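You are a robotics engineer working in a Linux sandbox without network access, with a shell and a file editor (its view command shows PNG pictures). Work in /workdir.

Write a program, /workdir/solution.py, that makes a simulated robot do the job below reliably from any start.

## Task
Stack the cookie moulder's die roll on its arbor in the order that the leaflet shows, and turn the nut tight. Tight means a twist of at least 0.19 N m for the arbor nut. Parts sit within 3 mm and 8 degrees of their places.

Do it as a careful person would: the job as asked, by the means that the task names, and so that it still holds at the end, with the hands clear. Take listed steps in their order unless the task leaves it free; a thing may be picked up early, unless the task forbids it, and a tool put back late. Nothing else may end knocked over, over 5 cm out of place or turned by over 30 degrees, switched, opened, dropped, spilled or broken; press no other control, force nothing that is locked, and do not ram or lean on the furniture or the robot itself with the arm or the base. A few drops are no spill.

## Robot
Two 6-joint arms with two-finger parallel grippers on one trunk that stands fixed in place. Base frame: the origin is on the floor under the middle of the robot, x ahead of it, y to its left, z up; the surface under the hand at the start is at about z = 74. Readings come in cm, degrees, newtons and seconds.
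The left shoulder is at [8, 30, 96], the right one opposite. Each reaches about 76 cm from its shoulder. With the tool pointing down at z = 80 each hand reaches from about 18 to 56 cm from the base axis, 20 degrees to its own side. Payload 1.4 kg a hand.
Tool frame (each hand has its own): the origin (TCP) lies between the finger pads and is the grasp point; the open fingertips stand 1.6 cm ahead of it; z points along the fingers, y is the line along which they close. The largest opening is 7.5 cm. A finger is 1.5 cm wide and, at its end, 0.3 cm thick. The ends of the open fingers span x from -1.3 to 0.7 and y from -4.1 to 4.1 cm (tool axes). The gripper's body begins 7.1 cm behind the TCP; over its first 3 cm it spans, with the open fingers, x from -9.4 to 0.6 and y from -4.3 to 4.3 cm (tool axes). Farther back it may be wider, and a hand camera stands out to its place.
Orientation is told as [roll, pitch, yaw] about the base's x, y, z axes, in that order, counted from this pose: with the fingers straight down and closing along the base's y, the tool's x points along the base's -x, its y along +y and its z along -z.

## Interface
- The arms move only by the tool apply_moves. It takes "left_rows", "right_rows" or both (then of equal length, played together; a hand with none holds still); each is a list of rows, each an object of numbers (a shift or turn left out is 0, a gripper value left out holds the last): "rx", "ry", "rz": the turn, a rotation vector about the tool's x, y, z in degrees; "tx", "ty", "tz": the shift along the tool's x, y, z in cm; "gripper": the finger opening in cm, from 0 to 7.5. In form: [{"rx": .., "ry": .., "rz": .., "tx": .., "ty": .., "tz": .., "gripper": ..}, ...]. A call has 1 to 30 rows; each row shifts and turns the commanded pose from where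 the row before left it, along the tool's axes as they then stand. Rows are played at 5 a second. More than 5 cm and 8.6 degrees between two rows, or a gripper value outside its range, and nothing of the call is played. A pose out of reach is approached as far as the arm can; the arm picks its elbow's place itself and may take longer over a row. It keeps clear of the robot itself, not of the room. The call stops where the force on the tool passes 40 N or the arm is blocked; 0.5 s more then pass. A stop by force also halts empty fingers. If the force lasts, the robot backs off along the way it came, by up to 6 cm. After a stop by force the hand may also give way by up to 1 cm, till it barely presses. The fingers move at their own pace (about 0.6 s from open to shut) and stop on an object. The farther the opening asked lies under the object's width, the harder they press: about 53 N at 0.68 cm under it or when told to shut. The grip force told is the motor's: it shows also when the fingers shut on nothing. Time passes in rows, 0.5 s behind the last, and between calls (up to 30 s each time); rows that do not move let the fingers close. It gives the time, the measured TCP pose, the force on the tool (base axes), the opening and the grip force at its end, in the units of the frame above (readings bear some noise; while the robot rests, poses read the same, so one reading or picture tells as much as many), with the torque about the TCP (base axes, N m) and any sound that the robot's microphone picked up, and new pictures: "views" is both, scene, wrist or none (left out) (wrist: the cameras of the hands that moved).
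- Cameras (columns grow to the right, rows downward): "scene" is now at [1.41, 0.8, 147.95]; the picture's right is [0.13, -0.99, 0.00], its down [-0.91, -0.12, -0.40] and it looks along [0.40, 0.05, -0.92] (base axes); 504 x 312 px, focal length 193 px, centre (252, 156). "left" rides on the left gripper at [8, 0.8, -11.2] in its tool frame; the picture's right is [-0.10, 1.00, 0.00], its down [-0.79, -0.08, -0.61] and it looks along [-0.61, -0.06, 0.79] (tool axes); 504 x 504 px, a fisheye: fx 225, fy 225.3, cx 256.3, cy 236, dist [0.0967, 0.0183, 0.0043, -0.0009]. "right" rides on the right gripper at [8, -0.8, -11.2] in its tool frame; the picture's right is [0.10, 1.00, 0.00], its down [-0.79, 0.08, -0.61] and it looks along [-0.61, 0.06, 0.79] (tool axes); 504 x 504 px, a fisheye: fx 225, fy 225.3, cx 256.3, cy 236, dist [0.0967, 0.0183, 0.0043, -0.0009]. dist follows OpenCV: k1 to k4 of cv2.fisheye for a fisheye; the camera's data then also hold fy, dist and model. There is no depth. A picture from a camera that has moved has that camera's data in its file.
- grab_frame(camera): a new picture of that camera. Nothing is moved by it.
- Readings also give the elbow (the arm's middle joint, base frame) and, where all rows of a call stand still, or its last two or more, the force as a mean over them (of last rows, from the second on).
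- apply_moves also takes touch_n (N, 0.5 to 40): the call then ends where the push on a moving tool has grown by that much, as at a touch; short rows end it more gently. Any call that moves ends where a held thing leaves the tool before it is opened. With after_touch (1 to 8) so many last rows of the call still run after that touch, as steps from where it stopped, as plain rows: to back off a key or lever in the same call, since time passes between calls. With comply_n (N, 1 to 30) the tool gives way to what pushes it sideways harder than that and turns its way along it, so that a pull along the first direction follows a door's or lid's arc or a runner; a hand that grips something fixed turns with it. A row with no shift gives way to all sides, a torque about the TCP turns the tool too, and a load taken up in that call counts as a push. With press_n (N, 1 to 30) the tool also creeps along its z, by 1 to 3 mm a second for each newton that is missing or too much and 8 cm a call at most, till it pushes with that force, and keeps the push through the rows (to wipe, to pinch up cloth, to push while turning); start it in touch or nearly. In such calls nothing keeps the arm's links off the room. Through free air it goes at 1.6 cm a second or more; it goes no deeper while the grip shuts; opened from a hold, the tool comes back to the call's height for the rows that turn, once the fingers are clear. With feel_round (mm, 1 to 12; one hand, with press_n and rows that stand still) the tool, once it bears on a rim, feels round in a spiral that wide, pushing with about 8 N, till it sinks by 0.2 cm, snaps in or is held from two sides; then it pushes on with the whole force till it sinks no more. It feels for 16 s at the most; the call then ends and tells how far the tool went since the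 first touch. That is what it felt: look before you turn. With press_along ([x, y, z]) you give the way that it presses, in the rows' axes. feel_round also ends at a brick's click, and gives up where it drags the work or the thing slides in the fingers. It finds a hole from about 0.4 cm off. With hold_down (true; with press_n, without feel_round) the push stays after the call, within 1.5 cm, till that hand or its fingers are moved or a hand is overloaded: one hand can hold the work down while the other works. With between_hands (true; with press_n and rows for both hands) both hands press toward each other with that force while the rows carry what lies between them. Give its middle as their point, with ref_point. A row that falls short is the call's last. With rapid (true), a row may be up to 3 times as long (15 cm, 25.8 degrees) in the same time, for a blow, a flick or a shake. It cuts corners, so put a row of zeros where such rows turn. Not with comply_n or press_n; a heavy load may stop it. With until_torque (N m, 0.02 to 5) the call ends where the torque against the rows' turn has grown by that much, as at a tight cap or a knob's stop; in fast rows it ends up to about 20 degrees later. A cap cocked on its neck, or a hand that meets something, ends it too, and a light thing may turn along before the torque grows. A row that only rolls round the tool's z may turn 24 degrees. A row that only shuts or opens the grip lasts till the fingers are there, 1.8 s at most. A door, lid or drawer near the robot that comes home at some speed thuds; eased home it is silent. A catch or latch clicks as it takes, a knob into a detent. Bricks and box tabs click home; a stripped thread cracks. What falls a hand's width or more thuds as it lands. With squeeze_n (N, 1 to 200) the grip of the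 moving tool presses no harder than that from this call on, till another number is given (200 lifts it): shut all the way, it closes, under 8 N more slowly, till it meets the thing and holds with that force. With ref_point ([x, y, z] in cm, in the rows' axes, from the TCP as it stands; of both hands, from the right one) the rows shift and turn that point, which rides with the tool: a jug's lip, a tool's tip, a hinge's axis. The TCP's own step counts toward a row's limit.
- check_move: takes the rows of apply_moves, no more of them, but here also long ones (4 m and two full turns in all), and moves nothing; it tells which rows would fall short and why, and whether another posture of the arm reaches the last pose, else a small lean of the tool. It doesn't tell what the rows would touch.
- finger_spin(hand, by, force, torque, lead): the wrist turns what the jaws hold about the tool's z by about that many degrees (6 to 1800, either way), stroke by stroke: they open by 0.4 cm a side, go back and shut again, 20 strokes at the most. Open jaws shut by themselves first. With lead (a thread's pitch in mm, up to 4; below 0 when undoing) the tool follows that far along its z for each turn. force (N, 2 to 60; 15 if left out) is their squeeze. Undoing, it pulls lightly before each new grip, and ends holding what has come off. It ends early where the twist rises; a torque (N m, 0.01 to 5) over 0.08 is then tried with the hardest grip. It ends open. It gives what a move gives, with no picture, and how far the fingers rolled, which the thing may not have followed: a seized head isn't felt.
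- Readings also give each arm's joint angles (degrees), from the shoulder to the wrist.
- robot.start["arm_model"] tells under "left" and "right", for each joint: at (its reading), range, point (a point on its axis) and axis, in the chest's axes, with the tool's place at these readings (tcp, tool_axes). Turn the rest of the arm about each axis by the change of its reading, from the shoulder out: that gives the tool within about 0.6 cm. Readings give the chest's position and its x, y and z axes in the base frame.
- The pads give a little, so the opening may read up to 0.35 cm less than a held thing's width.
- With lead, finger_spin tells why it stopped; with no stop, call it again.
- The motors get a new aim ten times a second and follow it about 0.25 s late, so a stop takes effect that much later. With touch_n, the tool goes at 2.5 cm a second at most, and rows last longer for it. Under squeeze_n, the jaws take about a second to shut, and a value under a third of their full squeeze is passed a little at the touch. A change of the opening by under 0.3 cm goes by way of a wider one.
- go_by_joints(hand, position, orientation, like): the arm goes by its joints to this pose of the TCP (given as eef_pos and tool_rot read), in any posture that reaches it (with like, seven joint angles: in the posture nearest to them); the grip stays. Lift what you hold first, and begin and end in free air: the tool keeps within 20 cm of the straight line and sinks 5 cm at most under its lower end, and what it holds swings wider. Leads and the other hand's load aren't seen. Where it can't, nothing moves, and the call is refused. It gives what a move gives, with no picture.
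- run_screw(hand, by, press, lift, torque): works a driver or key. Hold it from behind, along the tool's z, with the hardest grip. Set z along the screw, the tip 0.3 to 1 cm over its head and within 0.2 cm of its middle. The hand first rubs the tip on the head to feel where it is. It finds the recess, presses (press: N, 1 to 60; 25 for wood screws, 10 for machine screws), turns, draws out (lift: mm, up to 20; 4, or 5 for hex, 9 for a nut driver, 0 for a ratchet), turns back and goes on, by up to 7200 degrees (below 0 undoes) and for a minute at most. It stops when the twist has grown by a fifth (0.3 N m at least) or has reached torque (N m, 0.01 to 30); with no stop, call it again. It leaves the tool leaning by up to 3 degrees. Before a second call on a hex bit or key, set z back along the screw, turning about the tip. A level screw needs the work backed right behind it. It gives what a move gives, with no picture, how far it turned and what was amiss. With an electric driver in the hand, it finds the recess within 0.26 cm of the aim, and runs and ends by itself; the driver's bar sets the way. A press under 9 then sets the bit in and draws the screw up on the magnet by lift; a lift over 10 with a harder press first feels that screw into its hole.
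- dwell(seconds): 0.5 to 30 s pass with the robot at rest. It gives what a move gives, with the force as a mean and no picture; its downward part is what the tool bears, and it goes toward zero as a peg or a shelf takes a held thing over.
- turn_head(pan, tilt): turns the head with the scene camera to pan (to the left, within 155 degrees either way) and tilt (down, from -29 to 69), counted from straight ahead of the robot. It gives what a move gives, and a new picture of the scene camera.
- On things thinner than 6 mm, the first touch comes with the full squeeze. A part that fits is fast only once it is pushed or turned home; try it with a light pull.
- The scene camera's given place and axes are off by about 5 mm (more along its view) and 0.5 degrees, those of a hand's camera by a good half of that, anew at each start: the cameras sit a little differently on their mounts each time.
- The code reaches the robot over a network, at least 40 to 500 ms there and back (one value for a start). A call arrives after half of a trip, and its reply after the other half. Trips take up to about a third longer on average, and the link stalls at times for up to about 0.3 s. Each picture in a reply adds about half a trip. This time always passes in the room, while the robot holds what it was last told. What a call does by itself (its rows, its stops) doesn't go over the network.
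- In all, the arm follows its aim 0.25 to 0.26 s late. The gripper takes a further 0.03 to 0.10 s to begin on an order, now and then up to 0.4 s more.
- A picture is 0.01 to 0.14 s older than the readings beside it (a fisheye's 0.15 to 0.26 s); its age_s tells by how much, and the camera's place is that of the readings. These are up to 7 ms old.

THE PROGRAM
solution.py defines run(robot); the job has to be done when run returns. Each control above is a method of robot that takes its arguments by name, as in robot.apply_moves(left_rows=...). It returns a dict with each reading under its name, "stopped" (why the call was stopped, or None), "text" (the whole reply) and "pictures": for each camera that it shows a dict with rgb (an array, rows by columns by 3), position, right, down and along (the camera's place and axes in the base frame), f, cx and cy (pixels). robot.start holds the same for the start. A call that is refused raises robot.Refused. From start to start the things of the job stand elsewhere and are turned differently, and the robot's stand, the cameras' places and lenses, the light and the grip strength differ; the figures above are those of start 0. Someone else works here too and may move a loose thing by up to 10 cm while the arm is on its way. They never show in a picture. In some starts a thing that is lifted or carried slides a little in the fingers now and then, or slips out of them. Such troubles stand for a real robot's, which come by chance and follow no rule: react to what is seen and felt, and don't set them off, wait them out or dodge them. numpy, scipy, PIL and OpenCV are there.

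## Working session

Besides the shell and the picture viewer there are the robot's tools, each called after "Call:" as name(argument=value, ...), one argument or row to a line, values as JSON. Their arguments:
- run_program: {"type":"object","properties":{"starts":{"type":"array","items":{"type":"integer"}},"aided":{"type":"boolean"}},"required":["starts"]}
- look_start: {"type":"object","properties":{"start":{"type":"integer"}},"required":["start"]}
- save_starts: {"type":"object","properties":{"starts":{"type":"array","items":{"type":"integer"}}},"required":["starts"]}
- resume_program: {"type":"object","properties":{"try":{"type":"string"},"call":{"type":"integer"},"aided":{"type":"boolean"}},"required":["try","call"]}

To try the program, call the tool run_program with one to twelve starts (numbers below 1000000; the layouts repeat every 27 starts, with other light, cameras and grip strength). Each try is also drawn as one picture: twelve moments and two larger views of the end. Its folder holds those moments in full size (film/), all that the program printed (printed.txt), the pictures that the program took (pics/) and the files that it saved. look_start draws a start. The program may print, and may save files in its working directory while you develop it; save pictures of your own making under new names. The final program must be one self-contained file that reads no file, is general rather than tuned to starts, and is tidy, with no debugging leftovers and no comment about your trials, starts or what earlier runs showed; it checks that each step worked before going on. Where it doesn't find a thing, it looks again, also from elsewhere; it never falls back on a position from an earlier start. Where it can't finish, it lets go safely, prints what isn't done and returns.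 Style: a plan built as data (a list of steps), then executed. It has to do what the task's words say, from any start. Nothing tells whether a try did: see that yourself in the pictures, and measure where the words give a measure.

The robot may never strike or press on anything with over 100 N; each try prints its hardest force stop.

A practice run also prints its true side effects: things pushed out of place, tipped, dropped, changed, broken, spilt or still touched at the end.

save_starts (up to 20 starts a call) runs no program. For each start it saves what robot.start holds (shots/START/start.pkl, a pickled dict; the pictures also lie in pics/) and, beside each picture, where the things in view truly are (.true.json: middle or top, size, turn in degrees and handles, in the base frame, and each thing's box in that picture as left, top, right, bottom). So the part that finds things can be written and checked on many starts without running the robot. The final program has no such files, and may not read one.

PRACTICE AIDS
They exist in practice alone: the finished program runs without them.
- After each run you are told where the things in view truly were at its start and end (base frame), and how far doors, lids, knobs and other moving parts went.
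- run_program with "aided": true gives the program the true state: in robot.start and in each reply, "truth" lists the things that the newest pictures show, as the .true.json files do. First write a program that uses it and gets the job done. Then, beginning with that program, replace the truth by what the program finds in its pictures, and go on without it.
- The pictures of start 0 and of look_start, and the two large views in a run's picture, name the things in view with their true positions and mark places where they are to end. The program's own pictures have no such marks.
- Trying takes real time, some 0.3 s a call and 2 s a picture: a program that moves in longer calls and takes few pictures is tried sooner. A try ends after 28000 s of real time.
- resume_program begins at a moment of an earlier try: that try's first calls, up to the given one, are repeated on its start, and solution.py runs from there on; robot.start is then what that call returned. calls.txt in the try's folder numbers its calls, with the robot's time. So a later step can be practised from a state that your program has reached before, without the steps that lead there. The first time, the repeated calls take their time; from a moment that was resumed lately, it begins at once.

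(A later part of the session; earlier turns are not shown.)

```bash
cd /workdir; cat src/10_geometry.py src/20_pictures.py
```

```text
"""Stack the cookie moulder's die roll on its arbor and turn the nut tight.

Lengths are in cm, angles in degrees, poses are 4 x 4 matrices in the base frame.
"""
import math
from collections import namedtuple
from contextlib import suppress
from itertools import chain, combinations_with_replacement, islice, product

import cv2
import numpy as np
from scipy.ndimage import maximum_filter
from scipy.optimize import least_squares, linear_sum_assignment
from scipy.sparse.csgraph import dijkstra
from scipy.spatial.transform import Rotation

# ---------------------------------------------------------------- the kit

# `face` is the top face's radius, `under` the height at which the full radius begins, and `bore`
# the hole's radius (to the flats if it is hexed).
Part = namedtuple("Part", "name radius face height under bore hexed")
GEAR = Part("drive gear", 2.87, 2.72, 1.6, 0.0, 0.9, True)
SPACER = Part("spacer", 2.08, 2.02, 1.2, 0.0, 1.0, False)
BLUE = Part("blue die ring", 2.79, 2.78, 3.0, 0.0, 0.88, True)
WHITE = Part("white die ring", 2.79, 2.78, 3.0, 0.0, 0.88, True)
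GREEN = Part("green die ring", 2.79, 2.78, 3.0, 0.0, 0.88, True)
COLLAR = Part("end collar", 2.48, 2.46, 1.4, 0.0, 0.82, False)
NUT = Part("arbor nut", 1.68, 1.63, 2.0, 0.6, 0.45, False)

# The leaflet's panels 2 to 10 each add a part. Which die ring goes where is read off the leaflet.
PANELS = {2: GEAR, 3: SPACER, 5: SPACER, 7: SPACER, 9: COLLAR, 10: NUT}
RING_PANELS = (4, 6, 8)

# The arbor, in heights over its foot. The shaft's corners point along the plate's x.
PLATE_HALF, PLATE_TOP = (3.83, 4.33), 0.62
BOLT_HALF, BOLT_TOP, BOLT_RADIUS = (3.0, 3.5), 1.1, 0.48
BOSS_RADIUS, BOSS_TOP = 1.96, 2.2
SHAFT_RADIUS, SHAFT_TOP = 0.87, 15.85
NECK_RADIUS, NECK_TOP = 0.74, 17.1
STUD_RADIUS, STUD_FOOT, STUD_TOP = 0.39, 17.55, 19.5
PITCH = 0.15
BENCH_Z = 74.0

# The leaflet is a sheet that leans back; its frame lies in the middle of its lower edge, x to the back.
LEAFLET_LEAN, LEAFLET_TOP = 30.0, 26.5

# ---------------------------------------------------------------- poses

X, Y, Z = np.eye(3)
FINGERS_DOWN = np.diag([-1.0, 1.0, -1.0, 1.0])


def shift(offset):
    """The pose (or stack of poses) that only shifts."""
    offset = np.asarray(offset, float)
    pose = np.tile(np.eye(4), offset.shape[:-1] + (1, 1))
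    pose[..., :3, 3] = offset
    return pose


def turn(vector):
    """The pose (or stack of poses) that only turns, by a rotation vector."""
    vector = np.asarray(vector, float)
    pose = np.tile(np.eye(4), vector.shape[:-1] + (1, 1))
    matrices = Rotation.from_rotvec(vector.reshape(-1, 3), degrees=True).as_matrix()
    pose[..., :3, :3] = matrices.reshape(vector.shape[:-1] + (3, 3))
    return pose


def turn_about(point, vector):
    return shift(point) @ turn(vector) @ shift(-np.asarray(point, float))


def turn_of(pose):
    return Rotation.from_matrix(pose[:3, :3]).as_rotvec(degrees=True)


def inverse(pose):
    return np.linalg.inv(pose)


def carry(pose, points):
    """Points of a pose's own frame, told in the outer frame."""
    return np.asarray(points, float) @ np.swapaxes(pose[..., :3, :3], -1, -2) + (
        pose[..., None, :3, 3] if pose.ndim > 2 else pose[:3, 3])


def length(vector):
    return np.linalg.norm(vector, axis=-1)


def unit(vector):
    return vector / np.maximum(length(vector), 1e-9)[..., None]


def heading(vector):
    return math.degrees(math.atan2(vector[1], vector[0]))


def wrap(angle, period=360.0):
    return (angle + period / 2) % period - period / 2


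def lean(pose):
    """The angle between a pose's z and the vertical."""
    return math.degrees(math.acos(np.clip(pose[2, 2], -1, 1)))


def span(reach, step):
    count = int(round(reach / step))
    return np.arange(-count, count + 1) * step


def grid(*axes):
    return np.stack(np.meshgrid(*axes, indexing="ij"), -1).reshape(-1, len(axes))


def standing(x, y, yaw=0.0):
    """The pose of a thing that stands on the bench."""
    return shift([x, y, BENCH_Z]) @ turn(yaw * Z)


# ---------------------------------------------------------------- pictures and outlines

# Points on a thing's edges. Seen along `ahead`, the thing lies to the left; `lit` is +1 where it is
# the brighter side, -1 where it is the darker one and 0 where either may be.
Outline = namedtuple("Outline", "points ahead lit weight")
Fit = namedtuple("Fit", "pose found")


def joined(outlines):
    return Outline(*(np.concatenate(field) for field in zip(*outlines)))


def only(outline, keep):
    return Outline(*(field[keep] for field in outline))


def polyline(corners, per_side, lit=0, weight=1.0):
    corners = np.asarray(corners, float)
    sides = np.diff(corners, axis=0)
    along = (np.arange(per_side) + 0.5) / per_side
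    points = (corners[:-1, None] + along[:, None] * sides[:, None]).reshape(-1, 3)
    count = len(points)
    return Outline(points, np.repeat(unit(sides), per_side, 0), np.full(count, lit), np.full(count, weight))


def corners_round(radii, angles, z):
    angles = np.radians(angles)
    return np.stack([radii * np.cos(angles), radii * np.sin(angles), np.full(len(angles), z)], -1)


def circle(radius, z, count, lit=0, weight=1.0, centre=(0, 0, 0)):
    corners = corners_round(radius / math.cos(math.pi / count), np.linspace(0, 360, count + 1), z)
    return polyline(corners + centre, 1, lit, weight)


def flanks(radius, low, high, eye, count, weight=1.0):
    """The two sides of an upright cylinder, as the eye sees them."""
    out = math.degrees(math.acos(min(radius / max(length(eye[:2]), 1e-6), 1.0)))
    sides = []
    for angle, heights in ((heading(eye) + out, (low, high)), (heading(eye) - out, (high, low))):
        sides.append(polyline([corners_round(radius, [angle], z)[0] for z in heights], count, 0, weight))
    return joined(sides)


def facing(outline, eye):
    """The stretch of a level outline that lies on the eye's side."""
    return only(outline, np.sum(np.cross(outline.ahead, Z) * (eye - outline.points), -1) > 0)


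def unhidden(outline, eye, cylinders):
    """What the upright cylinders (radius, low, high) on the z axis leave to be seen."""
    sight = eye - outline.points
    keep = np.ones(len(sight), bool)
    for radius, low, high in cylinders:
        enter, leave = ((z - outline.points[:, 2]) / sight[:, 2] for z in (low, high))
        nearest = -np.sum(outline.points[:, :2] * sight[:, :2], -1) / np.sum(sight[:, :2] ** 2, -1)
        nearest = np.clip(nearest, np.maximum(enter, 0), np.maximum(leave, 0))
        distance = length((outline.points + nearest[:, None] * sight)[:, :2])
        keep &= (leave < 0.005) | (distance > radius + 0.12)
    return only(outline, keep)


def part_outline(part, eye, turned=True):
    """A part's edges; with `turned` false, only what doesn't depend on how it is turned."""
    dark = 0 if part is SPACER else -1
    if part.hexed and turned:
        corners = corners_round(part.bore / math.cos(math.pi / 6), np.arange(30, 391, 60), part.height)
        bore = polyline(corners, 4, dark)
    else:
        bore = circle(part.bore * (1.05 if part.hexed else 1), part.height, 20, dark)
    if part is GEAR and turned:
        angles = (np.arange(25)[:, None] * 15 + [-4.2, -2.2, 2.2, 4.2]).ravel()[:97]
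        teeth = polyline(corners_round(np.resize([2.58, 2.83, 2.83, 2.58], 97), angles, part.height), 1, 0, 0.6)
        return joined([bore, teeth, flanks(part.radius, 0, part.height, eye, 4)])
    return joined([bore, circle(part.face, part.height, 48),
                   facing(circle(part.radius, part.under, 28, 0, 0.4), eye),
                   flanks(part.radius, part.under, part.height, eye, 3, 0.5)])


def stack_cylinders(stack):
    """The arbor and the parts on it as (radius, low, high)."""
    cylinders = [(BOSS_RADIUS, PLATE_TOP, BOSS_TOP), (SHAFT_RADIUS, BOSS_TOP, STUD_FOOT), (STUD_RADIUS, STUD_FOOT, STUD_TOP)]
    for count, part in enumerate(stack):
        cylinders.append((part.radius, seat(stack[:count]), seat(stack[:count + 1])))
    return cylinders


def seat(stack):
    """The height over the arbor's foot at which the next part comes to sit."""
    return BOSS_TOP + sum(part.height for part in stack)


def foot_outline(eye, stack):
    corners = np.array([(1, 1), (-1, 1), (-1, -1), (1, -1), (1, 1)])
    pieces = [polyline(np.c_[corners * PLATE_HALF, np.full(5, PLATE_TOP)], 10, 0, 0.4)]
    pieces += [circle(BOLT_RADIUS, BOLT_TOP, 10, 1, 1.0, (x, y, 0)) for x, y in corners[:4] * BOLT_HALF]
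    if not stack:
        pieces.append(circle(BOSS_RADIUS, BOSS_TOP - 0.15, 20, 1, 0.6))
    return unhidden(joined(pieces), eye, stack_cylinders(stack))


def top_outline(eye, stack):
    """What is still bare of stud, neck and shaft, and the rims of the uppermost smooth, wide parts."""
    hiders = stack_cylinders(stack)
    rims = [unhidden(circle(part.radius, seat(stack[:count + 1]), 40, 0, 0.6), eye, hiders)
            for count, part in enumerate(stack) if part not in (GEAR, SPACER, NUT)]
    if NUT in stack:
        return joined(rims[-2:])
    bare = joined([circle(STUD_RADIUS - 0.02, STUD_TOP, 14, 0, 1.2), flanks(STUD_RADIUS + 0.02, STUD_FOOT, STUD_TOP, eye, 6),
                   facing(circle(STUD_RADIUS + 0.1, STUD_FOOT, 16), eye), facing(circle(NECK_RADIUS, NECK_TOP, 20), eye),
                   flanks(NECK_RADIUS, SHAFT_TOP, NECK_TOP, eye, 3), facing(circle(SHAFT_RADIUS, SHAFT_TOP, 16, 0, 0.6), eye),
                   flanks(SHAFT_RADIUS, SHAFT_TOP - 6, SHAFT_TOP, eye, 8, 0.7)])
    return joined([only(bare, bare.points[:, 2] > seat(stack) + 0.3)] + rims[-1:])


def finger_outline(opening):
    """The two fingers' edges in the tool frame, as the hand's camera sees them."""
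    edge = np.array([(0.6, 1.65, -3.3), (0.6, 0.75, -1), (0.6, 0.5, 0), (0.6, 0.35, 1.2), (0.6, 0.15, 1.45),
                     (-0.1, 0, 1.5), (-0.8, 0, 1), (-1.55, 0, 0), (-3.1, 0, -2)]) + opening / 2 * Y
    return joined([polyline(edge, 4, -1), polyline((edge * [1, -1, 1])[::-1], 4, -1)])


class Picture:
    """A camera's picture and the means to lay outlines over it."""

    def __init__(self, shot, pose=None):
        if pose is None:
            pose = shift(shot["position"])
            axes = np.array([shot["right"], shot["down"], shot["along"]]).T
            pose[:3, :3] = Rotation.from_matrix(axes).as_matrix()
        self.pose = pose
        self.focal = np.array([shot["f"], shot.get("fy", shot["f"])])
        self.centre = np.array([shot["cx"], shot["cy"]], float)
        self.bend = shot["dist"] if shot.get("model") == "fisheye" else None
        self.rgb = cv2.GaussianBlur(np.asarray(shot["rgb"], np.float32), (0, 0), 0.5)
        self.clear = np.zeros(self.rgb.shape[:2], np.uint8)
        self.clear[2:-2, 2:-2] = 1
        if self.bend is not None:
            rows, columns = np.indices(self.clear.shape)
            self.clear[np.hypot(columns - self.centre[0], rows - self.centre[1]) > 1.2 * self.focal[0]] = 0
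        self.slopes = {}

    def eye(self, pose):
        """Where the camera is in a thing's own frame."""
        return (inverse(pose) @ self.pose)[:3, 3]

    def pixels(self, points):
        seen = (np.asarray(points, float) - self.pose[:3, 3]) @ self.pose[:3, :3]
        if self.bend is None:
            return seen[..., :2] / np.maximum(seen[..., 2:], 1e-3) * self.focal + self.centre
        off_axis = np.maximum(np.hypot(seen[..., 0], seen[..., 1]), 1e-9)
        angle = np.arctan2(off_axis, seen[..., 2])
        bent = angle * np.polyval([*self.bend[::-1], 1.0], angle ** 2)
        return seen[..., :2] * (bent / off_axis)[..., None] * self.focal + self.centre

    def hide(self, points):
        """Leave out what lies behind the hull of these points."""
        hull = cv2.convexHull(np.round(self.pixels(points)).astype(np.int32))
        cv2.fillConvexPoly(self.clear, hull, 0)
        cv2.polylines(self.clear, [hull], True, 0, 3)

    def cells(self, pixels):
        """Row and column of the nearest pixel."""
        return (np.clip(pixels[..., 1] + 0.5, 0, self.clear.shape[0] - 1).astype(int),
                np.clip(pixels[..., 0] + 0.5, 0, self.clear.shape[1] - 1).astype(int))

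    def sees(self, points):
        return self.clear[self.cells(self.pixels(points))] > 0

    def sample(self, pixels):
        table = np.atleast_2d(pixels[..., 0]).astype(np.float32), np.atleast_2d(pixels[..., 1]).astype(np.float32)
        found = cv2.remap(self.rgb, *table, cv2.INTER_LINEAR, borderMode=cv2.BORDER_REPLICATE)
        return found.reshape(pixels.shape[:-1] + (3,))

    def colours(self, points):
        return self.sample(self.pixels(points))

    def trace(self, outline, poses):
        """An outline's pixels, and the direction into the thing at each."""
        pixels = self.pixels(carry(poses, outline.points))
        ahead = unit(self.pixels(carry(poses, outline.points + 0.01 * outline.ahead)) - pixels)
        return pixels, ahead[..., ::-1] * [1, -1]

    def scores(self, outline, poses, blur):
        """For each pose, how well the outline runs along edges of the picture (at most 1)."""
        if blur not in self.slopes:
            smooth = np.log(cv2.GaussianBlur(self.rgb, (0, 0), blur) + 25)
            scale = (blur + 0.7) / 8 * self.clear[..., None]
            self.slopes[blur] = [cv2.Sobel(smooth, -1, *order) * scale for order in ((1, 0), (0, 1))]
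        results = []
        for first in range(0, len(poses), 2000):
            pixels, inward = self.trace(outline, poses[first:first + 2000])
            right, down = (slope[self.cells(pixels)] for slope in self.slopes[blur])
            across = right * inward[..., :1] + down * inward[..., 1:]
            along = right * inward[..., 1:] - down * inward[..., :1]
            rise = np.where(outline.lit == 0, length(across), outline.lit * across.sum(-1) / math.sqrt(3))
            results.append((np.tanh(rise / 0.2) - 0.7 * np.tanh(length(along) / 0.2)) @ outline.weight)
        return np.concatenate(results) / outline.weight.sum()

    def best(self, outline, poses, blur):
        return poses[np.argmax(self.scores(outline, poses, blur))]

    def contenders(self, outline, poses, blur, unlikely):
        """The few best poses that lie apart in the picture, each with its merit."""
        merits = self.scores(outline, poses, blur) - unlikely
        marks = self.pixels(carry(poses, outline.points.mean(0, keepdims=True)))[:, 0]
        for _ in range(4):
            best = np.argmax(merits)
            yield merits[best] - unlikely[best], poses[best]
            merits[length(marks - marks[best]) < 3.5] = -np.inf

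    def edges(self, pixels, inward, lit, reach):
        """How far inward of each pixel the nearest good edge lies, and its contrast."""
        steps = span(reach + 1.5, 0.25)
        profile = self.sample(pixels[:, None] + steps[:, None] * inward[:, None])
        change, steps = profile[:, 6:] - profile[:, :-6], steps[3:-3]
        rise = np.where(lit[:, None] == 0, length(change), lit[:, None] * change.sum(-1) / math.sqrt(3))
        crest = (rise >= maximum_filter(rise, (1, 5))) & (np.abs(steps) <= reach) & (rise > 0)
        merit = crest * np.sqrt(np.abs(rise)) * np.exp(-0.5 * (steps / reach) ** 2)
        rows, peak = np.arange(len(rise)), np.argmax(merit, 1)
        height = np.where(crest[rows, peak], rise[rows, peak], 0)
        mass = np.maximum(rise - 0.6 * height[:, None], 0) * (np.abs(steps - steps[peak, None]) <= 1)
        offset = mass @ steps / np.maximum(mass.sum(1), 1e-6)
        return offset, height / (profile[rows, peak + 3].mean(-1) + 25)

    def fit(self, outline_at, start, doubt, expected=None, reaches=(3, 2.5, 2, 1.5, 1.5, 1.2)):
        """Lay an outline onto the picture's edges.

        `doubt` tells how far the pose may turn about, and shift along, the axes of `expected`.
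        """
        pose, expected = start, start if expected is None else expected
        nudges = np.array([turn(0.01 * axis) for axis in (X, Y, Z)] + [shift(0.01 * axis) for axis in (X, Y, Z)])
        stiffness = np.diag(1 / np.square(doubt, dtype=float))
        found = 0.0
        for reach in reaches:
            whole = outline_at(self.eye(pose))
            outline = only(whole, self.sees(carry(pose, whole.points)))
            if len(outline.points) < 0.35 * len(whole.points):
                return Fit(pose, 0.0)
            pixels, inward = self.trace(outline, pose)
            offset, contrast = self.edges(pixels, inward, outline.lit, reach)
            moves = self.pixels(carry(pose @ nudges, outline.points)) - pixels
            slope = np.sum(moves * inward, -1).T / 0.01
            trust = outline.weight * np.clip(contrast / 0.15, 0, 1) ** 2 / 0.5 ** 2
            away = inverse(expected) @ pose
            away, step = np.r_[turn_of(away), away[:3, 3]], np.zeros(6)
            for _ in range(5):
                weight = trust / (1 + ((offset - slope @ step) / (0.3 * reach)) ** 2)
                step = np.linalg.solve(slope.T * weight @ slope + stiffness,
                                       slope.T * weight @ offset - stiffness @ away)
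            pose = pose @ shift(step[3:]) @ turn(step[:3])
            found = np.average((np.abs(offset - slope @ step) < 0.8) & (contrast > 0.05), weights=outline.weight)
        return Fit(pose, found)


def fit_foot(picture, expected, stack, rough, doubt):
    """The arbor's pose by its foot alone."""
    eye, foot = picture.pose[:3, 3], expected[:3, 3]
    sight = unit(foot - eye)
    across = unit(np.cross(sight, Z))
    axes = np.array([across, np.cross(sight, across), sight])
    swing, roll, stretch = (11, 9, 0.08) if rough else (3.5, 2.5, 0.03)
    turns = turn_about(eye, grid(span(swing, 0.5), span(swing, 0.5), span(roll, 3 if rough else 2.5)) @ axes)
    poses = np.concatenate([turns @ shift(k * (foot - eye)) @ expected for k in span(stretch, stretch)])
    start = picture.best(foot_outline(picture.eye(expected), stack), poses, 1.6)
    return picture.fit(lambda at: foot_outline(at, stack), start, doubt, expected).pose


def fit_arbor(picture, expected, stack, rough):
    """The arbor's pose in a hand camera's picture; `rough` widens the search for a first look."""
    doubt, slant = ((4, 4, 6, 2, 2, 2), 6) if rough else ((0.8, 0.8, 2, 1, 1, 1), 2)
    leans = grid(span(1.5 * slant, 0.2), span(1.5 * slant, 0.2), [0])
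    if rough or picture.sees(carry(expected, foot_outline(picture.eye(expected), stack).points)).mean() > 0.5:
        pieces, poses = (top_outline, foot_outline), fit_foot(picture, expected, stack, rough, doubt) @ turn(leans)
    else:
        pieces, poses = (top_outline,), expected @ shift(0.5 * leans)
    fits = []
    for merit, start in picture.contenders(top_outline(picture.eye(expected), stack), poses, 0.9,
                                           0.1 * (length(leans) / slant) ** 2):
        pose = picture.fit(lambda eye: joined([piece(eye, stack) for piece in pieces]), start, doubt, expected,
                           (2, 1.5, 1.2, 1.2)).pose
        found = [picture.fit(lambda eye: piece(eye, stack), pose, np.full(6, 1e-3), reaches=(1.2,)).found
                 for piece in pieces]
        fits.append((merit + found[0], Fit(pose, min(found))))
    return max(fits, key=lambda fit: fit[0])[1]


def fit_part(picture, part, expected, offsets, unlikely, doubt):
    """A part's pose in a hand camera's picture, sought at these offsets from the expected one."""
    def plain(eye):
        return part_outline(part, eye, turned=False)

    fits = [(merit, picture.fit(plain, start, doubt, expected, (2.5, 2, 1.5, 1.2, 1.2)))
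            for merit, start in picture.contenders(plain(picture.eye(expected)), expected @ offsets, 1.2, unlikely)]
    fit = max(fits, key=lambda fit: fit[0] + fit[1].found)[1]
    if not part.hexed:
        return fit
    spins = turn(span(30, 1)[:, None] * Z)
    shifts = shift(grid(span(0.1, 0.05), span(0.1, 0.05), [0]))
    spin, nudge = divmod(np.argmax(picture.scores(part_outline(part, picture.eye(fit.pose)),
                                                  (fit.pose @ shifts @ spins[:, None]).reshape(-1, 4, 4), 0.7)),
                         len(shifts))
    return picture.fit(lambda eye: part_outline(part, eye), fit.pose @ shifts[nudge] @ spins[spin],
                       (*doubt[:2], 10, *doubt[3:]), expected @ spins[spin], (1.5, 1.5, 1.2, 1.2))


def fit_held(picture, part, tool, grip):
    """The pose of a part in the fingers, where it may have slid or tipped."""
    middle, axes = shift(part.height / 2 * Z), grip[:3, :3]
    moves = grid(span(0.9, 0.1), span(0.1, 0.1), span(0.9, 0.1), span(9, 3))
    offsets = shift(moves[:, :3] @ axes) @ middle @ turn(moves[:, 3:] * axes[1]) @ inverse(middle)
    unlikely = length(moves * [0.2, 0, 0.2, 0.03]) ** 2
    return fit_part(picture, part, tool @ grip, offsets, unlikely, (1.5, 1.5, 3, 0.5, 0.5, 0.5))


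def fit_loose(picture, part, expected, reach):
    """The pose of a part on the bench, sought within `reach` of the expected one."""
    moves = grid(span(reach, 0.15), span(reach, 0.15), span(0.6, 0.3 if reach < 1 else 0.6))
    return fit_part(picture, part, expected, shift(moves), 0.05 * (length(moves) / reach) ** 2, (0.7, 0.7, 1, 2, 2, 1))


def fit_stacked(picture, arbor, stack):
    """How high on the arbor the last part of the stack is."""
    part, low = stack[-1], seat(stack[:-1])

    def outline_at(eye):
        rim = part_outline(part, eye)
        return unhidden(only(rim, length(rim.points[:, :2]) > part.bore + 0.5), eye, [(part.bore, 0, part.height + 4)])

    heights = np.arange(low - 0.8, STUD_TOP + 0.3, 0.1)
    poses = arbor @ shift(heights[:, None] * Z)
    scores = np.concatenate([picture.scores(outline_at(picture.eye(batch[0])), batch, 0.8)
                             for batch in np.array_split(poses, 6)])
    return picture.fit(outline_at, poses[np.argmax(scores)], (0.3, 0.3, 2, 0.04, 0.04, 0.5), reaches=(2, 1.5, 1.2))


def fit_fingers(picture, tool, opening):
    """Where the tool truly is before its own camera."""
    outline = finger_outline(opening)
    start = picture.best(outline, tool @ shift(grid(span(0.7, 0.1), span(0.7, 0.1), span(0.6, 0.2))), 1.2)
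    return picture.fit(lambda eye: outline, start, (0.3, 0.3, 0.3, 0.3, 0.3, 0.3), tool)


def hide_part(picture, part, pose):
    picture.hide(carry(pose, np.concatenate([circle(part.radius, z, 16).points for z in (0, part.height)])))


def hide_hand(picture, tool, opening):
    finger = np.array([(0.6, 0.4, 1.5), (-0.8, 0, 1.1), (-0.1, 0, 1.55), (-6, 0, -6), (0.6, 2.6, -5.5), (0.6, 0, -7)])
    for side in (1, -1):
        picture.hide(carry(tool, (finger + opening / 2 * Y) * [1, side, 1]))
    picture.hide(carry(tool, grid([-9, 0.6], [-5, 0, 5], [-6.6, -16])))
```

```bash
cd /workdir; cat src/30_kinematics.py src/40_bench.py src/50_arm.py; cat dev/harness.py
```

```text
# ---------------------------------------------------------------- how an arm is built

SIDES = {"left": 1, "right": -1}
LIMITS = np.array([(-148, 173), (-88, 118), (20, 175), (-88, 88), (2, 178), (-118, 118)], float)
UPPER_ARM, FOREARM, WRIST, HAND = 26.4, np.array([-6, 0, 24.5]), 7.4, np.array([4.4, 0, 16.63])
CAMERA = np.array([8.0, 0, -11.1])
TRUNK_RADIUS = 9.0
BASE_CORNER = (15.0, 85.0)      # x and z of the front edge of the robot's base
DRAG = np.array([0.23, 0.55, 0.55, 0.65, 0.4, 0.4])     # how far friction holds each joint behind its aim
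LEVER = np.array([0.85, 0.85, 0.6, 0.4, 0.3, 0.1])      # about how far each joint's degree takes the tool
READY = np.array([0.0, -20, 110, 60, 90, 0])
PARKED = np.array([-35.0, -20, 110, 60, 90, 0])


def shoulder(side):
    return np.array([6.0, 30.0 * SIDES[side], 96.0])


def links(side, angles):
    """The poses of forearm, wrist and tool at these joint angles."""
    sign = SIDES[side]
    swing, raise_, bend, nod, roll, spin = np.moveaxis(np.asarray(angles, float)[..., None], -2, 0)
    upper = shift(shoulder(side)) @ turn(-sign * swing * Z) @ shift(2 * X) @ turn(raise_ * Y)
    fore = upper @ shift(UPPER_ARM * Z) @ turn(bend * Y)
    wrist = fore @ shift(FOREARM) @ turn((nod - 180) * Y) @ shift(-WRIST * Z)
    return fore, wrist, wrist @ turn(sign * (roll - 90) * X) @ FINGERS_DOWN @ turn(-sign * spin * Z) @ shift(HAND)


def tool_at(side, angles):
    return links(side, angles)[-1]


def angles_for(side, tool):
    """The joint angles for a tool pose (or stack of them); out of reach, the elbow's is under its limit."""
    sign = SIDES[side]
    centre = (tool @ shift(-HAND))[..., :3, 3] - shoulder(side)
    swing = np.degrees(np.arctan2(centre[..., 1], centre[..., 0]))
    level = turn(-swing[..., None] * Z) @ tool
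    nod = np.arctan2(-level[..., 0, 2], -level[..., 2, 2])
    roll = np.degrees(np.arcsin(np.clip(level[..., 1, 2], -1, 1)))
    out, up = length(centre[..., :2]) - 2 + WRIST * np.sin(nod), centre[..., 2] + WRIST * np.cos(nod)
    fore = length(FOREARM)
    bend = np.arccos(np.clip((out ** 2 + up ** 2 - UPPER_ARM ** 2 - fore ** 2) / (2 * UPPER_ARM * fore), -1, 1))
    raise_ = np.degrees(np.arctan2(out, up) - np.arctan2(fore * np.sin(bend), UPPER_ARM + fore * np.cos(bend)))
    bend, nod = np.degrees(bend + math.atan2(-FOREARM[0], FOREARM[2])), np.degrees(nod)
    rest = inverse(turn(nod[..., None] * Y) @ turn(roll[..., None] * X) @ FINGERS_DOWN) @ level
    spin = np.degrees(np.arctan2(rest[..., 1, 0], rest[..., 0, 0]))
    return np.stack([-sign * swing, raise_, bend, nod + 180 - raise_ - bend, 90 + sign * roll, -sign * spin], -1)


def stretch(bend):
    """How far the wrist is from the shoulder at this angle of the elbow."""
    return length(UPPER_ARM * Z + turn(np.asarray(bend, float)[..., None] * Y)[..., :3, :3] @ FOREARM)


def leeway(angles):
    """How far the joints are from their nearest limit; a cm of reach that is left counts as 4 degrees."""
    limits = np.minimum(angles - LIMITS[:, 0], LIMITS[:, 1] - angles).min(-1)
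    return np.minimum(limits, 4 * (stretch(LIMITS[2, 0]) - stretch(angles[..., 2])))


# ---------------------------------------------------------------- what stands where

# Balls (x, y, z, radius) that enclose the arm's pieces, each in the piece's own frame.
FINGER_BALLS = np.array([(x, radius - 0.1, z, radius)
                         for z, back, radius, count in ((1.3, -0.6, 0.25, 2), (0.5, -1.3, 0.35, 3), (-0.5, -2, 0.5, 3),
                                                        (-1.8, -3, 0.7, 3), (-3.3, -4.2, 1, 3), (-5.3, -5.8, 1.4, 3))
                         for x in np.linspace(0.7 - radius, back + radius, count)] + [(-6.5, 1, -6.6, 1.6)])
CAMERA_BALL = (8.9, 0, -12.2, 2.7)
BODY_BALLS = np.array([(x, y, -8.9, 1.9) for x in (-1.2, -4.4, -7.6) for y in (-3.2, 0, 3.2)]
                      + [(-4.4, 0, -12, 3.1), (-4.4, 0, -16, 3.3), CAMERA_BALL, (5, 0, -12.6, 1.5)])
WRIST_BALLS = np.array([(0, 0, 0, 3.5), (3.5, 0, 0, 3.3), (7, 0, 0, 3.3), (4, 0, 4.5, 3.3), (0, 0, 7.4, 3.8)])
FOREARM_BALLS = np.array([(-6, 0, z, 3.8) for z in (4, 8, 12, 16, 20)])
OPEN = 7.5

Loose = namedtuple("Loose", "part pose score", defaults=[0.0])
Load = namedtuple("Load", "part grip")


def hand_balls(opening, load):
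    finger = FINGER_BALLS + [0, opening / 2, 0, 0]
    balls = [finger, finger * [1, -1, 1, 1], BODY_BALLS]
    if load:
        half = load.part.height / 2
        ring = corners_round(load.part.radius - half, np.arange(0, 360, 45), half)
        balls.append(np.c_[carry(load.grip, ring), np.full(len(ring), half)])
    return np.concatenate(balls)


def outside(beyond):
    """The distance from a box, given how far beyond each pair of its sides a point lies."""
    return length(np.maximum(beyond, 0)) + np.minimum(beyond.max(-1), 0)


class Bench:
    """The arbor with its stack, the loose parts and the leaflet, as last seen."""

    def __init__(self, arbor, leaflet, stack=()):
        self.arbor, self.leaflet, self.stack, self.loose = arbor, leaflet, list(stack), []

    def forget(self, thing):
        self.loose = [other for other in self.loose if other is not thing]

    def columns(self, but=None):
        """The round things in the way as upright cylinders (x, y, radius, top)."""
        foot = self.arbor[:2, 3]
        columns = [(*foot, radius, BENCH_Z + top) for radius, _, top in stack_cylinders(self.stack)]
        columns += [(*thing.pose[:2, 3], thing.part.radius, BENCH_Z + thing.part.height)
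                    for thing in self.loose if thing is not but]
        return np.array(columns)

    def clearance(self, arm, angles, opening=OPEN, load=None, but=None, floor=BENCH_Z):
        """How far the arm stays from everything, for each row of joint angles."""
        pieces = list(zip(arm.links(np.atleast_2d(angles)), (FOREARM_BALLS, WRIST_BALLS, hand_balls(opening, load))))
        centres = np.concatenate([carry(pose, balls[:, :3]) for pose, balls in pieces], 1)
        radii = np.concatenate([balls[:, 3] for _, balls in pieces])
        columns = self.columns(but)
        beyond = np.stack([length(centres[..., None, :2] - columns[:, :2]) - columns[:, 2],
                           centres[..., 2:] - columns[:, 3]], -1)
        behind, _, up = np.moveaxis(carry(inverse(self.leaflet), centres), -1, 0)
        slope = math.radians(LEAFLET_LEAN)
        gaps = [outside(beyond).min(-1),
                outside(np.abs(carry(inverse(self.arbor), centres)) - [*PLATE_HALF, BOLT_TOP - 0.3]),
                np.maximum(up * math.sin(slope) - behind * math.cos(slope), up - LEAFLET_TOP),
                centres[..., 2] - floor, outside(centres[..., ::2] - BASE_CORNER), length(centres[..., :2]) - TRUNK_RADIUS]
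        return (np.min(gaps, 0) - radii).min(-1)

    def route(self, arm, goal, margin):
        """Joint angles for the arm to pass through on its way to the goal, or None."""
        nodes = np.concatenate([[arm.angles, goal], escapes(arm, arm.angles), escapes(arm, goal), [READY]])
        room = self.clearance(arm, nodes, arm.opening, arm.load)
        keep = (leeway(nodes) > 1) & (room > margin)
        keep[:2] = True
        nodes, room = nodes[keep], np.minimum(room[keep] - 0.1, margin)
        places = arm.tool_at(nodes)[:, :3, 3]
        cost = length(places[:, None] - places) + 0.2 * np.abs(nodes[:, None] - nodes).max(-1) + 3
        free = set()
        while True:
            total, before = dijkstra(cost, indices=0, return_predecessors=True)
            if np.isinf(total[1]):
                return None
            way = [1]
            while way[0]:
                way.insert(0, before[way[0]])
            for a, b in zip(way, way[1:]):
                if (a, b) not in free:
                    steps = np.linspace(nodes[a], nodes[b], int(cost[a, b]))
                    walked = np.linspace(0, cost[a, b], len(steps))
                    needed = np.minimum(np.minimum(room[a] + 0.25 * walked, room[b] + 0.25 * walked[::-1]), margin)
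                    if (self.clearance(arm, steps, arm.opening, arm.load) < needed).any():
                        cost[a, b] = cost[b, a] = np.inf
                        break
                    free.add((a, b))
            else:
                return nodes[way]


def escapes(arm, angles):
    """Postures above, behind and beside this one, with the tool turned as it is."""
    tool = arm.tool_at(angles)
    inward = unit((shoulder(arm.side) - tool[:3, 3]) * [1, 1, 0])
    steps = grid([0, 6, 13], [-9, 0, 9], [0, 5, 11, 17, 23]) @ np.array([inward, np.cross(Z, inward), Z])
    return arm.angles_for(shift(steps) @ tool)


# ---------------------------------------------------------------- driving an arm

class Trouble(Exception):
    """A step did not work out."""


class Stopped(Trouble):
    """The robot ended a move early."""


class Unseen(Trouble):
    """A thing is not to be made out in a picture."""


class Arm:
    """One arm. Its `angles` are the readings; its poses are put right by the last sight of the arbor."""

    def __init__(self, robot, side):
        self.robot, self.side, self.load = robot, side, None
        self.offset, self.nudge, self.sighted = np.zeros(6), np.zeros(3), False
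        self.note(robot.start)
        self.aim, self.lead = self.angles, np.array([-DRAG, DRAG])
        picture = Picture(robot.start["pictures"][side])
        self.mount = inverse(fit_fingers(picture, self.tool, self.opening).pose) @ picture.pose

    @property
    def tool(self):
        return self.tool_at(self.angles)

    @property
    def parked(self):
        return np.abs(self.angles - PARKED).max() < 12

    def links(self, angles):
        return [shift(self.nudge) @ pose for pose in links(self.side, angles + self.offset)]

    def tool_at(self, angles):
        return self.links(angles)[-1]

    def angles_for(self, tool):
        return angles_for(self.side, shift(-self.nudge) @ tool) - self.offset

    def correct(self, tool):
        """Put the readings right so that they give this pose, by the least errors of the joints and a shift."""
        def misses(offset):
            pose = tool_at(self.side, self.angles + offset)
            return np.r_[offset / 2, (pose[:3, 3] - tool[:3, 3]) / 0.9, turn_of(inverse(tool) @ pose) / 0.02]

        self.offset, self.sighted = least_squares(misses, np.zeros(6)).x, True
        self.nudge = tool[:3, 3] - tool_at(self.side, self.angles + self.offset)[:3, 3]

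    def note(self, reply):
        pose = shift(reply[f"{self.side}_eef_pos"])
        pose[:3, :3] = Rotation.from_euler("xyz", reply[f"{self.side}_tool_rot"], degrees=True).as_matrix()
        self.angles = angles_for(self.side, pose @ FINGERS_DOWN)
        self.opening = reply[f"{self.side}_grip_width"]
        self.force, self.torque = (np.array(reply[f"{self.side}_{name}"]) for name in ("contact_force", "ft_torque"))

    def anchor(self):
        """Aim the motors where the arm is, so that their aim is known."""
        pose, self.aim = tool_at(self.side, self.angles) @ FINGERS_DOWN, self.angles
        with suppress(self.robot.Refused):
            self.note(self.robot.go_by_joints(
                hand=self.side, position=pose[:3, 3].tolist(), like=np.insert(self.angles, 2, 0).tolist(),
                orientation=Rotation.from_matrix(pose[:3, :3]).as_euler("xyz", degrees=True).tolist()))

    def call(self, rows, **options):
        reply = self.robot.apply_moves(**{f"{self.side}_rows": rows}, **options)
        self.note(reply)
        if reply["stopped"] or f"{self.side} hand out of reach" in reply["text"]:
            self.aim = self.angles
            raise Stopped(f"the {self.side} arm was stopped: {reply['stopped'] or 'out of reach'}")
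        return reply

    def play(self, aims, opening=None, **options):
        """Send the motors through these aims, one row for each; the fingers go to `opening` first."""
        for first in range(0, len(aims), 29):
            batch = np.vstack([self.aim, aims[first:first + 29]])
            poses = tool_at(self.side, batch)
            rows = [dict(zip(("tx", "ty", "tz", "rx", "ry", "rz"), map(float, (*step[:3, 3], *turn_of(step)))))
                    for step in inverse(poses[:-1]) @ poses[1:]]
            if opening is not None and not first:
                rows.insert(0, {"gripper": opening})
            self.aim = batch[-1]
            self.call(rows, **options)

    def follow(self, path, free=False, **options):
        """Go through these postures, leading each joint by what its friction holds it back.

        After a way through `free` air, a share of what was missed goes into the next move.
        """
        aims, mark = [], self.angles
        lead = np.clip(self.aim - self.angles, self.lead[0], self.lead[1])
        for angles in path:
            moves = np.abs(angles - mark) > 0.04
            lead = np.where(moves, np.where(angles > mark, self.lead[1], self.lead[0]), lead)
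            mark = np.where(moves, angles, mark)
            aims.append(angles + lead)
        self.play(spaced(self.side, np.vstack([self.aim, aims])), **options)
        if free:
            self.aim = self.aim + 0.3 * (self.angles - path[-1])

    def sweep(self, way):
        """Go through free air by way of these postures, gently at both ends."""
        fine = np.vstack([way[0], spaced(self.side, way, 0.25, 0.5)])
        times = np.linspace(0, 1, len(fine) // 12 + 4)[1:]
        eased = 0.5 * times + 0.25 * (1 - np.cos(math.pi * times))
        self.follow(fine[np.round(eased * (len(fine) - 1)).astype(int)], free=True)

    def glide(self, goal, pace=1.0, **options):
        """Take the tool straight to a pose, `pace` cm to a row."""
        self.follow(self.checked(line(self.tool, goal, pace)), **options)

    def checked(self, tools):
        angles = self.angles_for(tools)
        if leeway(angles).min() < -1:
            raise Trouble(f"a pose is out of the {self.side} arm's reach")
        return angles

    def settle(self, goal, tolerance, rounds):
        """Work the joints against their friction until the tool is at the goal; for free air only."""
        wanted, lead, joints = self.checked(goal), self.lead.copy(), np.arange(6)
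        for _ in range(rounds):
            miss = wanted - self.angles
            if length(goal[:3, 3] - self.tool[:3, 3]) < tolerance and np.abs(miss).max() < 0.2 + 2 * tolerance:
                break
            moves, way, before = np.abs(miss) > 0.3 * tolerance / LEVER, (miss > 0).astype(int), self.angles
            self.play(spaced(self.side, [self.aim, np.where(moves, wanted + lead[way, joints], self.aim)]))
            stuck = np.abs(self.angles - before) < 0.03
            lead[way, joints] = np.where(moves, self.aim - self.angles + stuck * 0.08 * np.sign(miss), lead[way, joints])
        self.lead += 0.3 * (np.clip(lead, -2 * DRAG, 2 * DRAG) - self.lead)

    def holds(self, part):
        return abs(self.opening + 0.2 - 2 * part.radius) < 0.45

    def grip(self, opening, **options):
        self.call([{"gripper": float(np.clip(opening, 0, OPEN))}], **options)

    def look(self):
        """The hand camera's picture, with the hand itself left out."""
        shot = self.call([{}], views="wrist")["pictures"][self.side]
        picture = Picture(shot, self.tool @ self.mount)
        hide_hand(picture, self.tool, self.opening)
        return picture


def line(start, goal, pace):
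    """Tool poses on the straight way from start to goal, without the start."""
    spin, way = turn_of(inverse(start) @ goal), goal[:3, 3] - start[:3, 3]
    shares = np.linspace(0, 1, int(max(length(way), length(spin) / 4) / pace) + 2)[1:, None]
    return shift(shares * way) @ start @ turn(shares * spin)


def spaced(side, way, shift_limit=4.8, turn_limit=8.4):
    """The postures after the first, filled in so that the tool's steps keep within the limits."""
    way = np.asarray(way)
    while True:
        poses = tool_at(side, way)
        steps = inverse(poses[:-1]) @ poses[1:]
        turns = np.degrees(Rotation.from_matrix(steps[:, :3, :3]).magnitude())
        counts = np.ceil(np.maximum(length(steps[:, :3, 3]) / shift_limit, turns / turn_limit) + 1e-9).astype(int)
        if counts.max() == 1:
            return way[1:]
        way = np.vstack([way[:1]] + [np.linspace(a, b, count + 1)[1:] for a, b, count in zip(way, way[1:], counts)])


# ======== development harness
import pickle as _pk, builtins as _bi, traceback as _tb, time as _time
np.set_printoptions(suppress=True, linewidth=200, precision=2)
LOG, TRACE = [], []
class Tap:
    def __init__(s, robot): s._r = robot; s.start = robot.start; s.Refused = robot.Refused; s.n = 0; s.last = robot.start; s.truth = robot.start.get('truth')
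    def __getattr__(s, name):
        f = getattr(s._r, name)
        def g(**k):
            r = f(**k); s.n += 1
            if 't' in r: s.last = r
            if r.get('truth'): s.truth = r['truth']
            LOG.append(('call', s.n, name, {a: b for a, b in k.items() if 'rows' not in a}, dict(r)))
            odd = [l for l in r['text'].splitlines() if l and not l.startswith(('t:', 'left_', 'right_', 'chest', 'head', 'left joints', 'right joints', 'truth'))]
            if r.get('stopped') or odd: say('NOTE', r.get('stopped'), str(odd)[:300])
            return r
        return g
TAP = None
def say(*a):
    TRACE.append(' '.join(['#%d %.0fs' % (TAP.n, TAP.last['t'])] + [('%.2f' % x if isinstance(x, (float, np.floating)) else str(x)) for x in a]))
def print(*a):
    say('PRINT', *a); _bi.print(TRACE[-1].replace('PRINT ', '')[:160])
_fp, _fa, _fs, _cp = fit_part, fit_arbor, fit_stacked, choose_parts
def fit_part(picture, part, expected, offsets, unlikely, doubt):
    f = _fp(picture, part, expected, offsets, unlikely, doubt)
    LOG.append(('part', TAP.n, picture.pose, picture.clear.astype(bool), part.name, expected, f))
    say('  fit', part.name, f.found, 'd', f.pose[:3, 3] - expected[:3, 3], turn_of(f.pose @ inverse(expected)).round(1))
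    return f
def fit_stacked(picture, arbor, stack):
    f = _fs(picture, arbor, stack)
    LOG.append(('part', TAP.n, picture.pose, picture.clear.astype(bool), stack[-1].name, arbor, f))
    say('  SEAT', stack[-1].name, f.found, 'dh', (inverse(arbor) @ f.pose)[2, 3] - seat(stack[:-1]))
    return f
def fit_arbor(picture, expected, stack, rough):
    f = _fa(picture, expected, stack, rough)
    LOG.append(('arbor', TAP.n, picture.pose, picture.clear.astype(bool), [p.name for p in stack], expected, f))
    say('  fit arbor', rough, f.found, 'tip d', carry(f.pose, STUD_TOP * Z) - carry(expected, STUD_TOP * Z), turn_of(f.pose @ inverse(expected)).round(1))
    return f
def choose_parts(s, w):
    c = _cp(s, w); say('SURVEY', *['%s %.2f %s' % (t.part.name[:5], t.score, t.pose[:2, 3].round(1)) for t in c]); return c
def save():
    out = []
    for e in LOG:
        if e[0] in ('part', 'arbor'): e = (*e[:3], np.packbits(e[3]), *e[4:6], tuple(e[6]))
        elif e[0] == 'call':
            r = dict(e[4]); r['pictures'] = {c: {a: (cv2.imencode('.png', b)[1] if a == 'rgb' else b) for a, b in p.items()} for c, p in r.get('pictures', {}).items()}
            e = (*e[:4], r)
        out.append(e)
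    _pk.dump(out, open('log.pkl', 'wb')); open('trace.txt', 'w').write('\n'.join(TRACE) + '\n')
def _wrap(cls, name, before=None, after=None):
    f = getattr(cls, name)
    def g(self, *a, **k):
        n = TAP.n
        if before: before(self, *a, **k)
        r = f(self, *a, **k)
        if after: after(self, n, r, *a, **k)
        return r
    setattr(cls, name, g)
for _n in ('glide', 'settle'):
    _wrap(Arm, _n, after=lambda s, n, r, goal, *a, _n=_n, **k: say(' ', _n, TAP.n - n, goal[:3, 3].round(1), 'err', s.tool[:3, 3] - goal[:3, 3], turn_of(s.tool @ inverse(goal)).round(1), 'F', s.force, 'w', s.opening))
_wrap(Arm, 'follow', after=lambda s, n, r, path, **k: 'opening' in k and say('  stroke', k['opening'], 'err', s.tool[:3, 3] - s.tool_at(path[-1])[:3, 3], turn_of(s.tool @ inverse(s.tool_at(path[-1]))).round(1), 'F', s.force, 'T', s.torque, 'w', s.opening))
_wrap(Arm, 'sweep', after=lambda s, n, r, way: say('  sweep', s.side, len(way), s.tool[:3, 3].round(1), 'err', s.tool[:3, 3] - s.tool_at(way[-1])[:3, 3], 'F', s.force, 'w', s.opening))
_wrap(Arm, 'grip', after=lambda s, n, r, o, **k: say('  grip', float(o), s.opening, TAP.last[s.side + '_finger_force'], 'F', s.force))
_wrap(Job, 'pick', before=lambda s, g: say('PICK', g.thing.part.name, g.thing.pose[:2, 3], g.arm.side, 'cost', g.cost, 'az', g.azimuth, 'tilt', g.tilt, g.opening))
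_wrap(Job, 'set_down', before=lambda s, a: say('SET DOWN'))
_wrap(Job, 'recover', before=lambda s, **k: say('RECOVER', k))
_wrap(Job, 'nut_twist', after=lambda s, n, r, *a: say('TWIST', r))
_wrap(Arm, 'correct', after=lambda s, n, r, *a: say('  corr', s.side, s.offset.round(1), s.nudge.round(1)))
KINDS = {p.name: p for p in (GEAR, SPACER, BLUE, WHITE, GREEN, COLLAR, NUT)}
_call = Arm.call
def call(self, rows, **k):
    before = self.angles
    try: return _call(self, rows, **k)
    finally: LOG.append(('aim', TAP.n, self.side, len(rows), self.aim, before, self.angles, self.offset, self.nudge))
Arm.call = call
def checkpoint(job, index):
    b = job.bench
    if b: LOG.append(('state', TAP.n, index, dict(arbor=b.arbor, leaflet=b.leaflet, stack=[p.name for p in b.stack], loose=[(t.part.name, t.pose, t.score) for t in b.loose],
        order=[p.name for p in job.order], pan=job.pan, spots=job.spots, surveyed=job.surveyed,
        arms=[dict(a.__dict__, robot=None, load=a.load and (a.load.part.name, a.load.grip)) for a in job.arms])))
    say('STEP', index, _PLAN[index].name)
def restore(job, robot):
    state = STATE; job.robot = robot; b = job.bench = Bench(state['arbor'], state['leaflet'], [KINDS[n] for n in state['stack']]); job.arms = []
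    b.loose = [Loose(KINDS[n], *T) for n, *T in state['loose']]; job.mistaken, job.failed = [], []
    job.order, job.pan, job.spots, job.surveyed = [KINDS[n] for n in state['order']], state['pan'], state['spots'], state['surveyed']
    for d in state['arms']:
        a = Arm.__new__(Arm); a.__dict__.update(d, robot=robot, load=d['load'] and Load(KINDS[d['load'][0]], d['load'][1])); job.arms.append(a)
_PLAN, _run = PLAN, run
PLAN = [Step(s.name, (lambda job, *a, i=i, s=s: (checkpoint(job, i), getattr(Job, s.action.__name__)(job, *a))), s.arguments) for i, s in enumerate(_PLAN)]
def run(robot):
    global TAP
    TAP = Tap(robot)
    try: _run(TAP)
    except Exception: print('CRASH'); _bi.print(_tb.format_exc()[-900:]); say(_tb.format_exc())
    finally: save()
```

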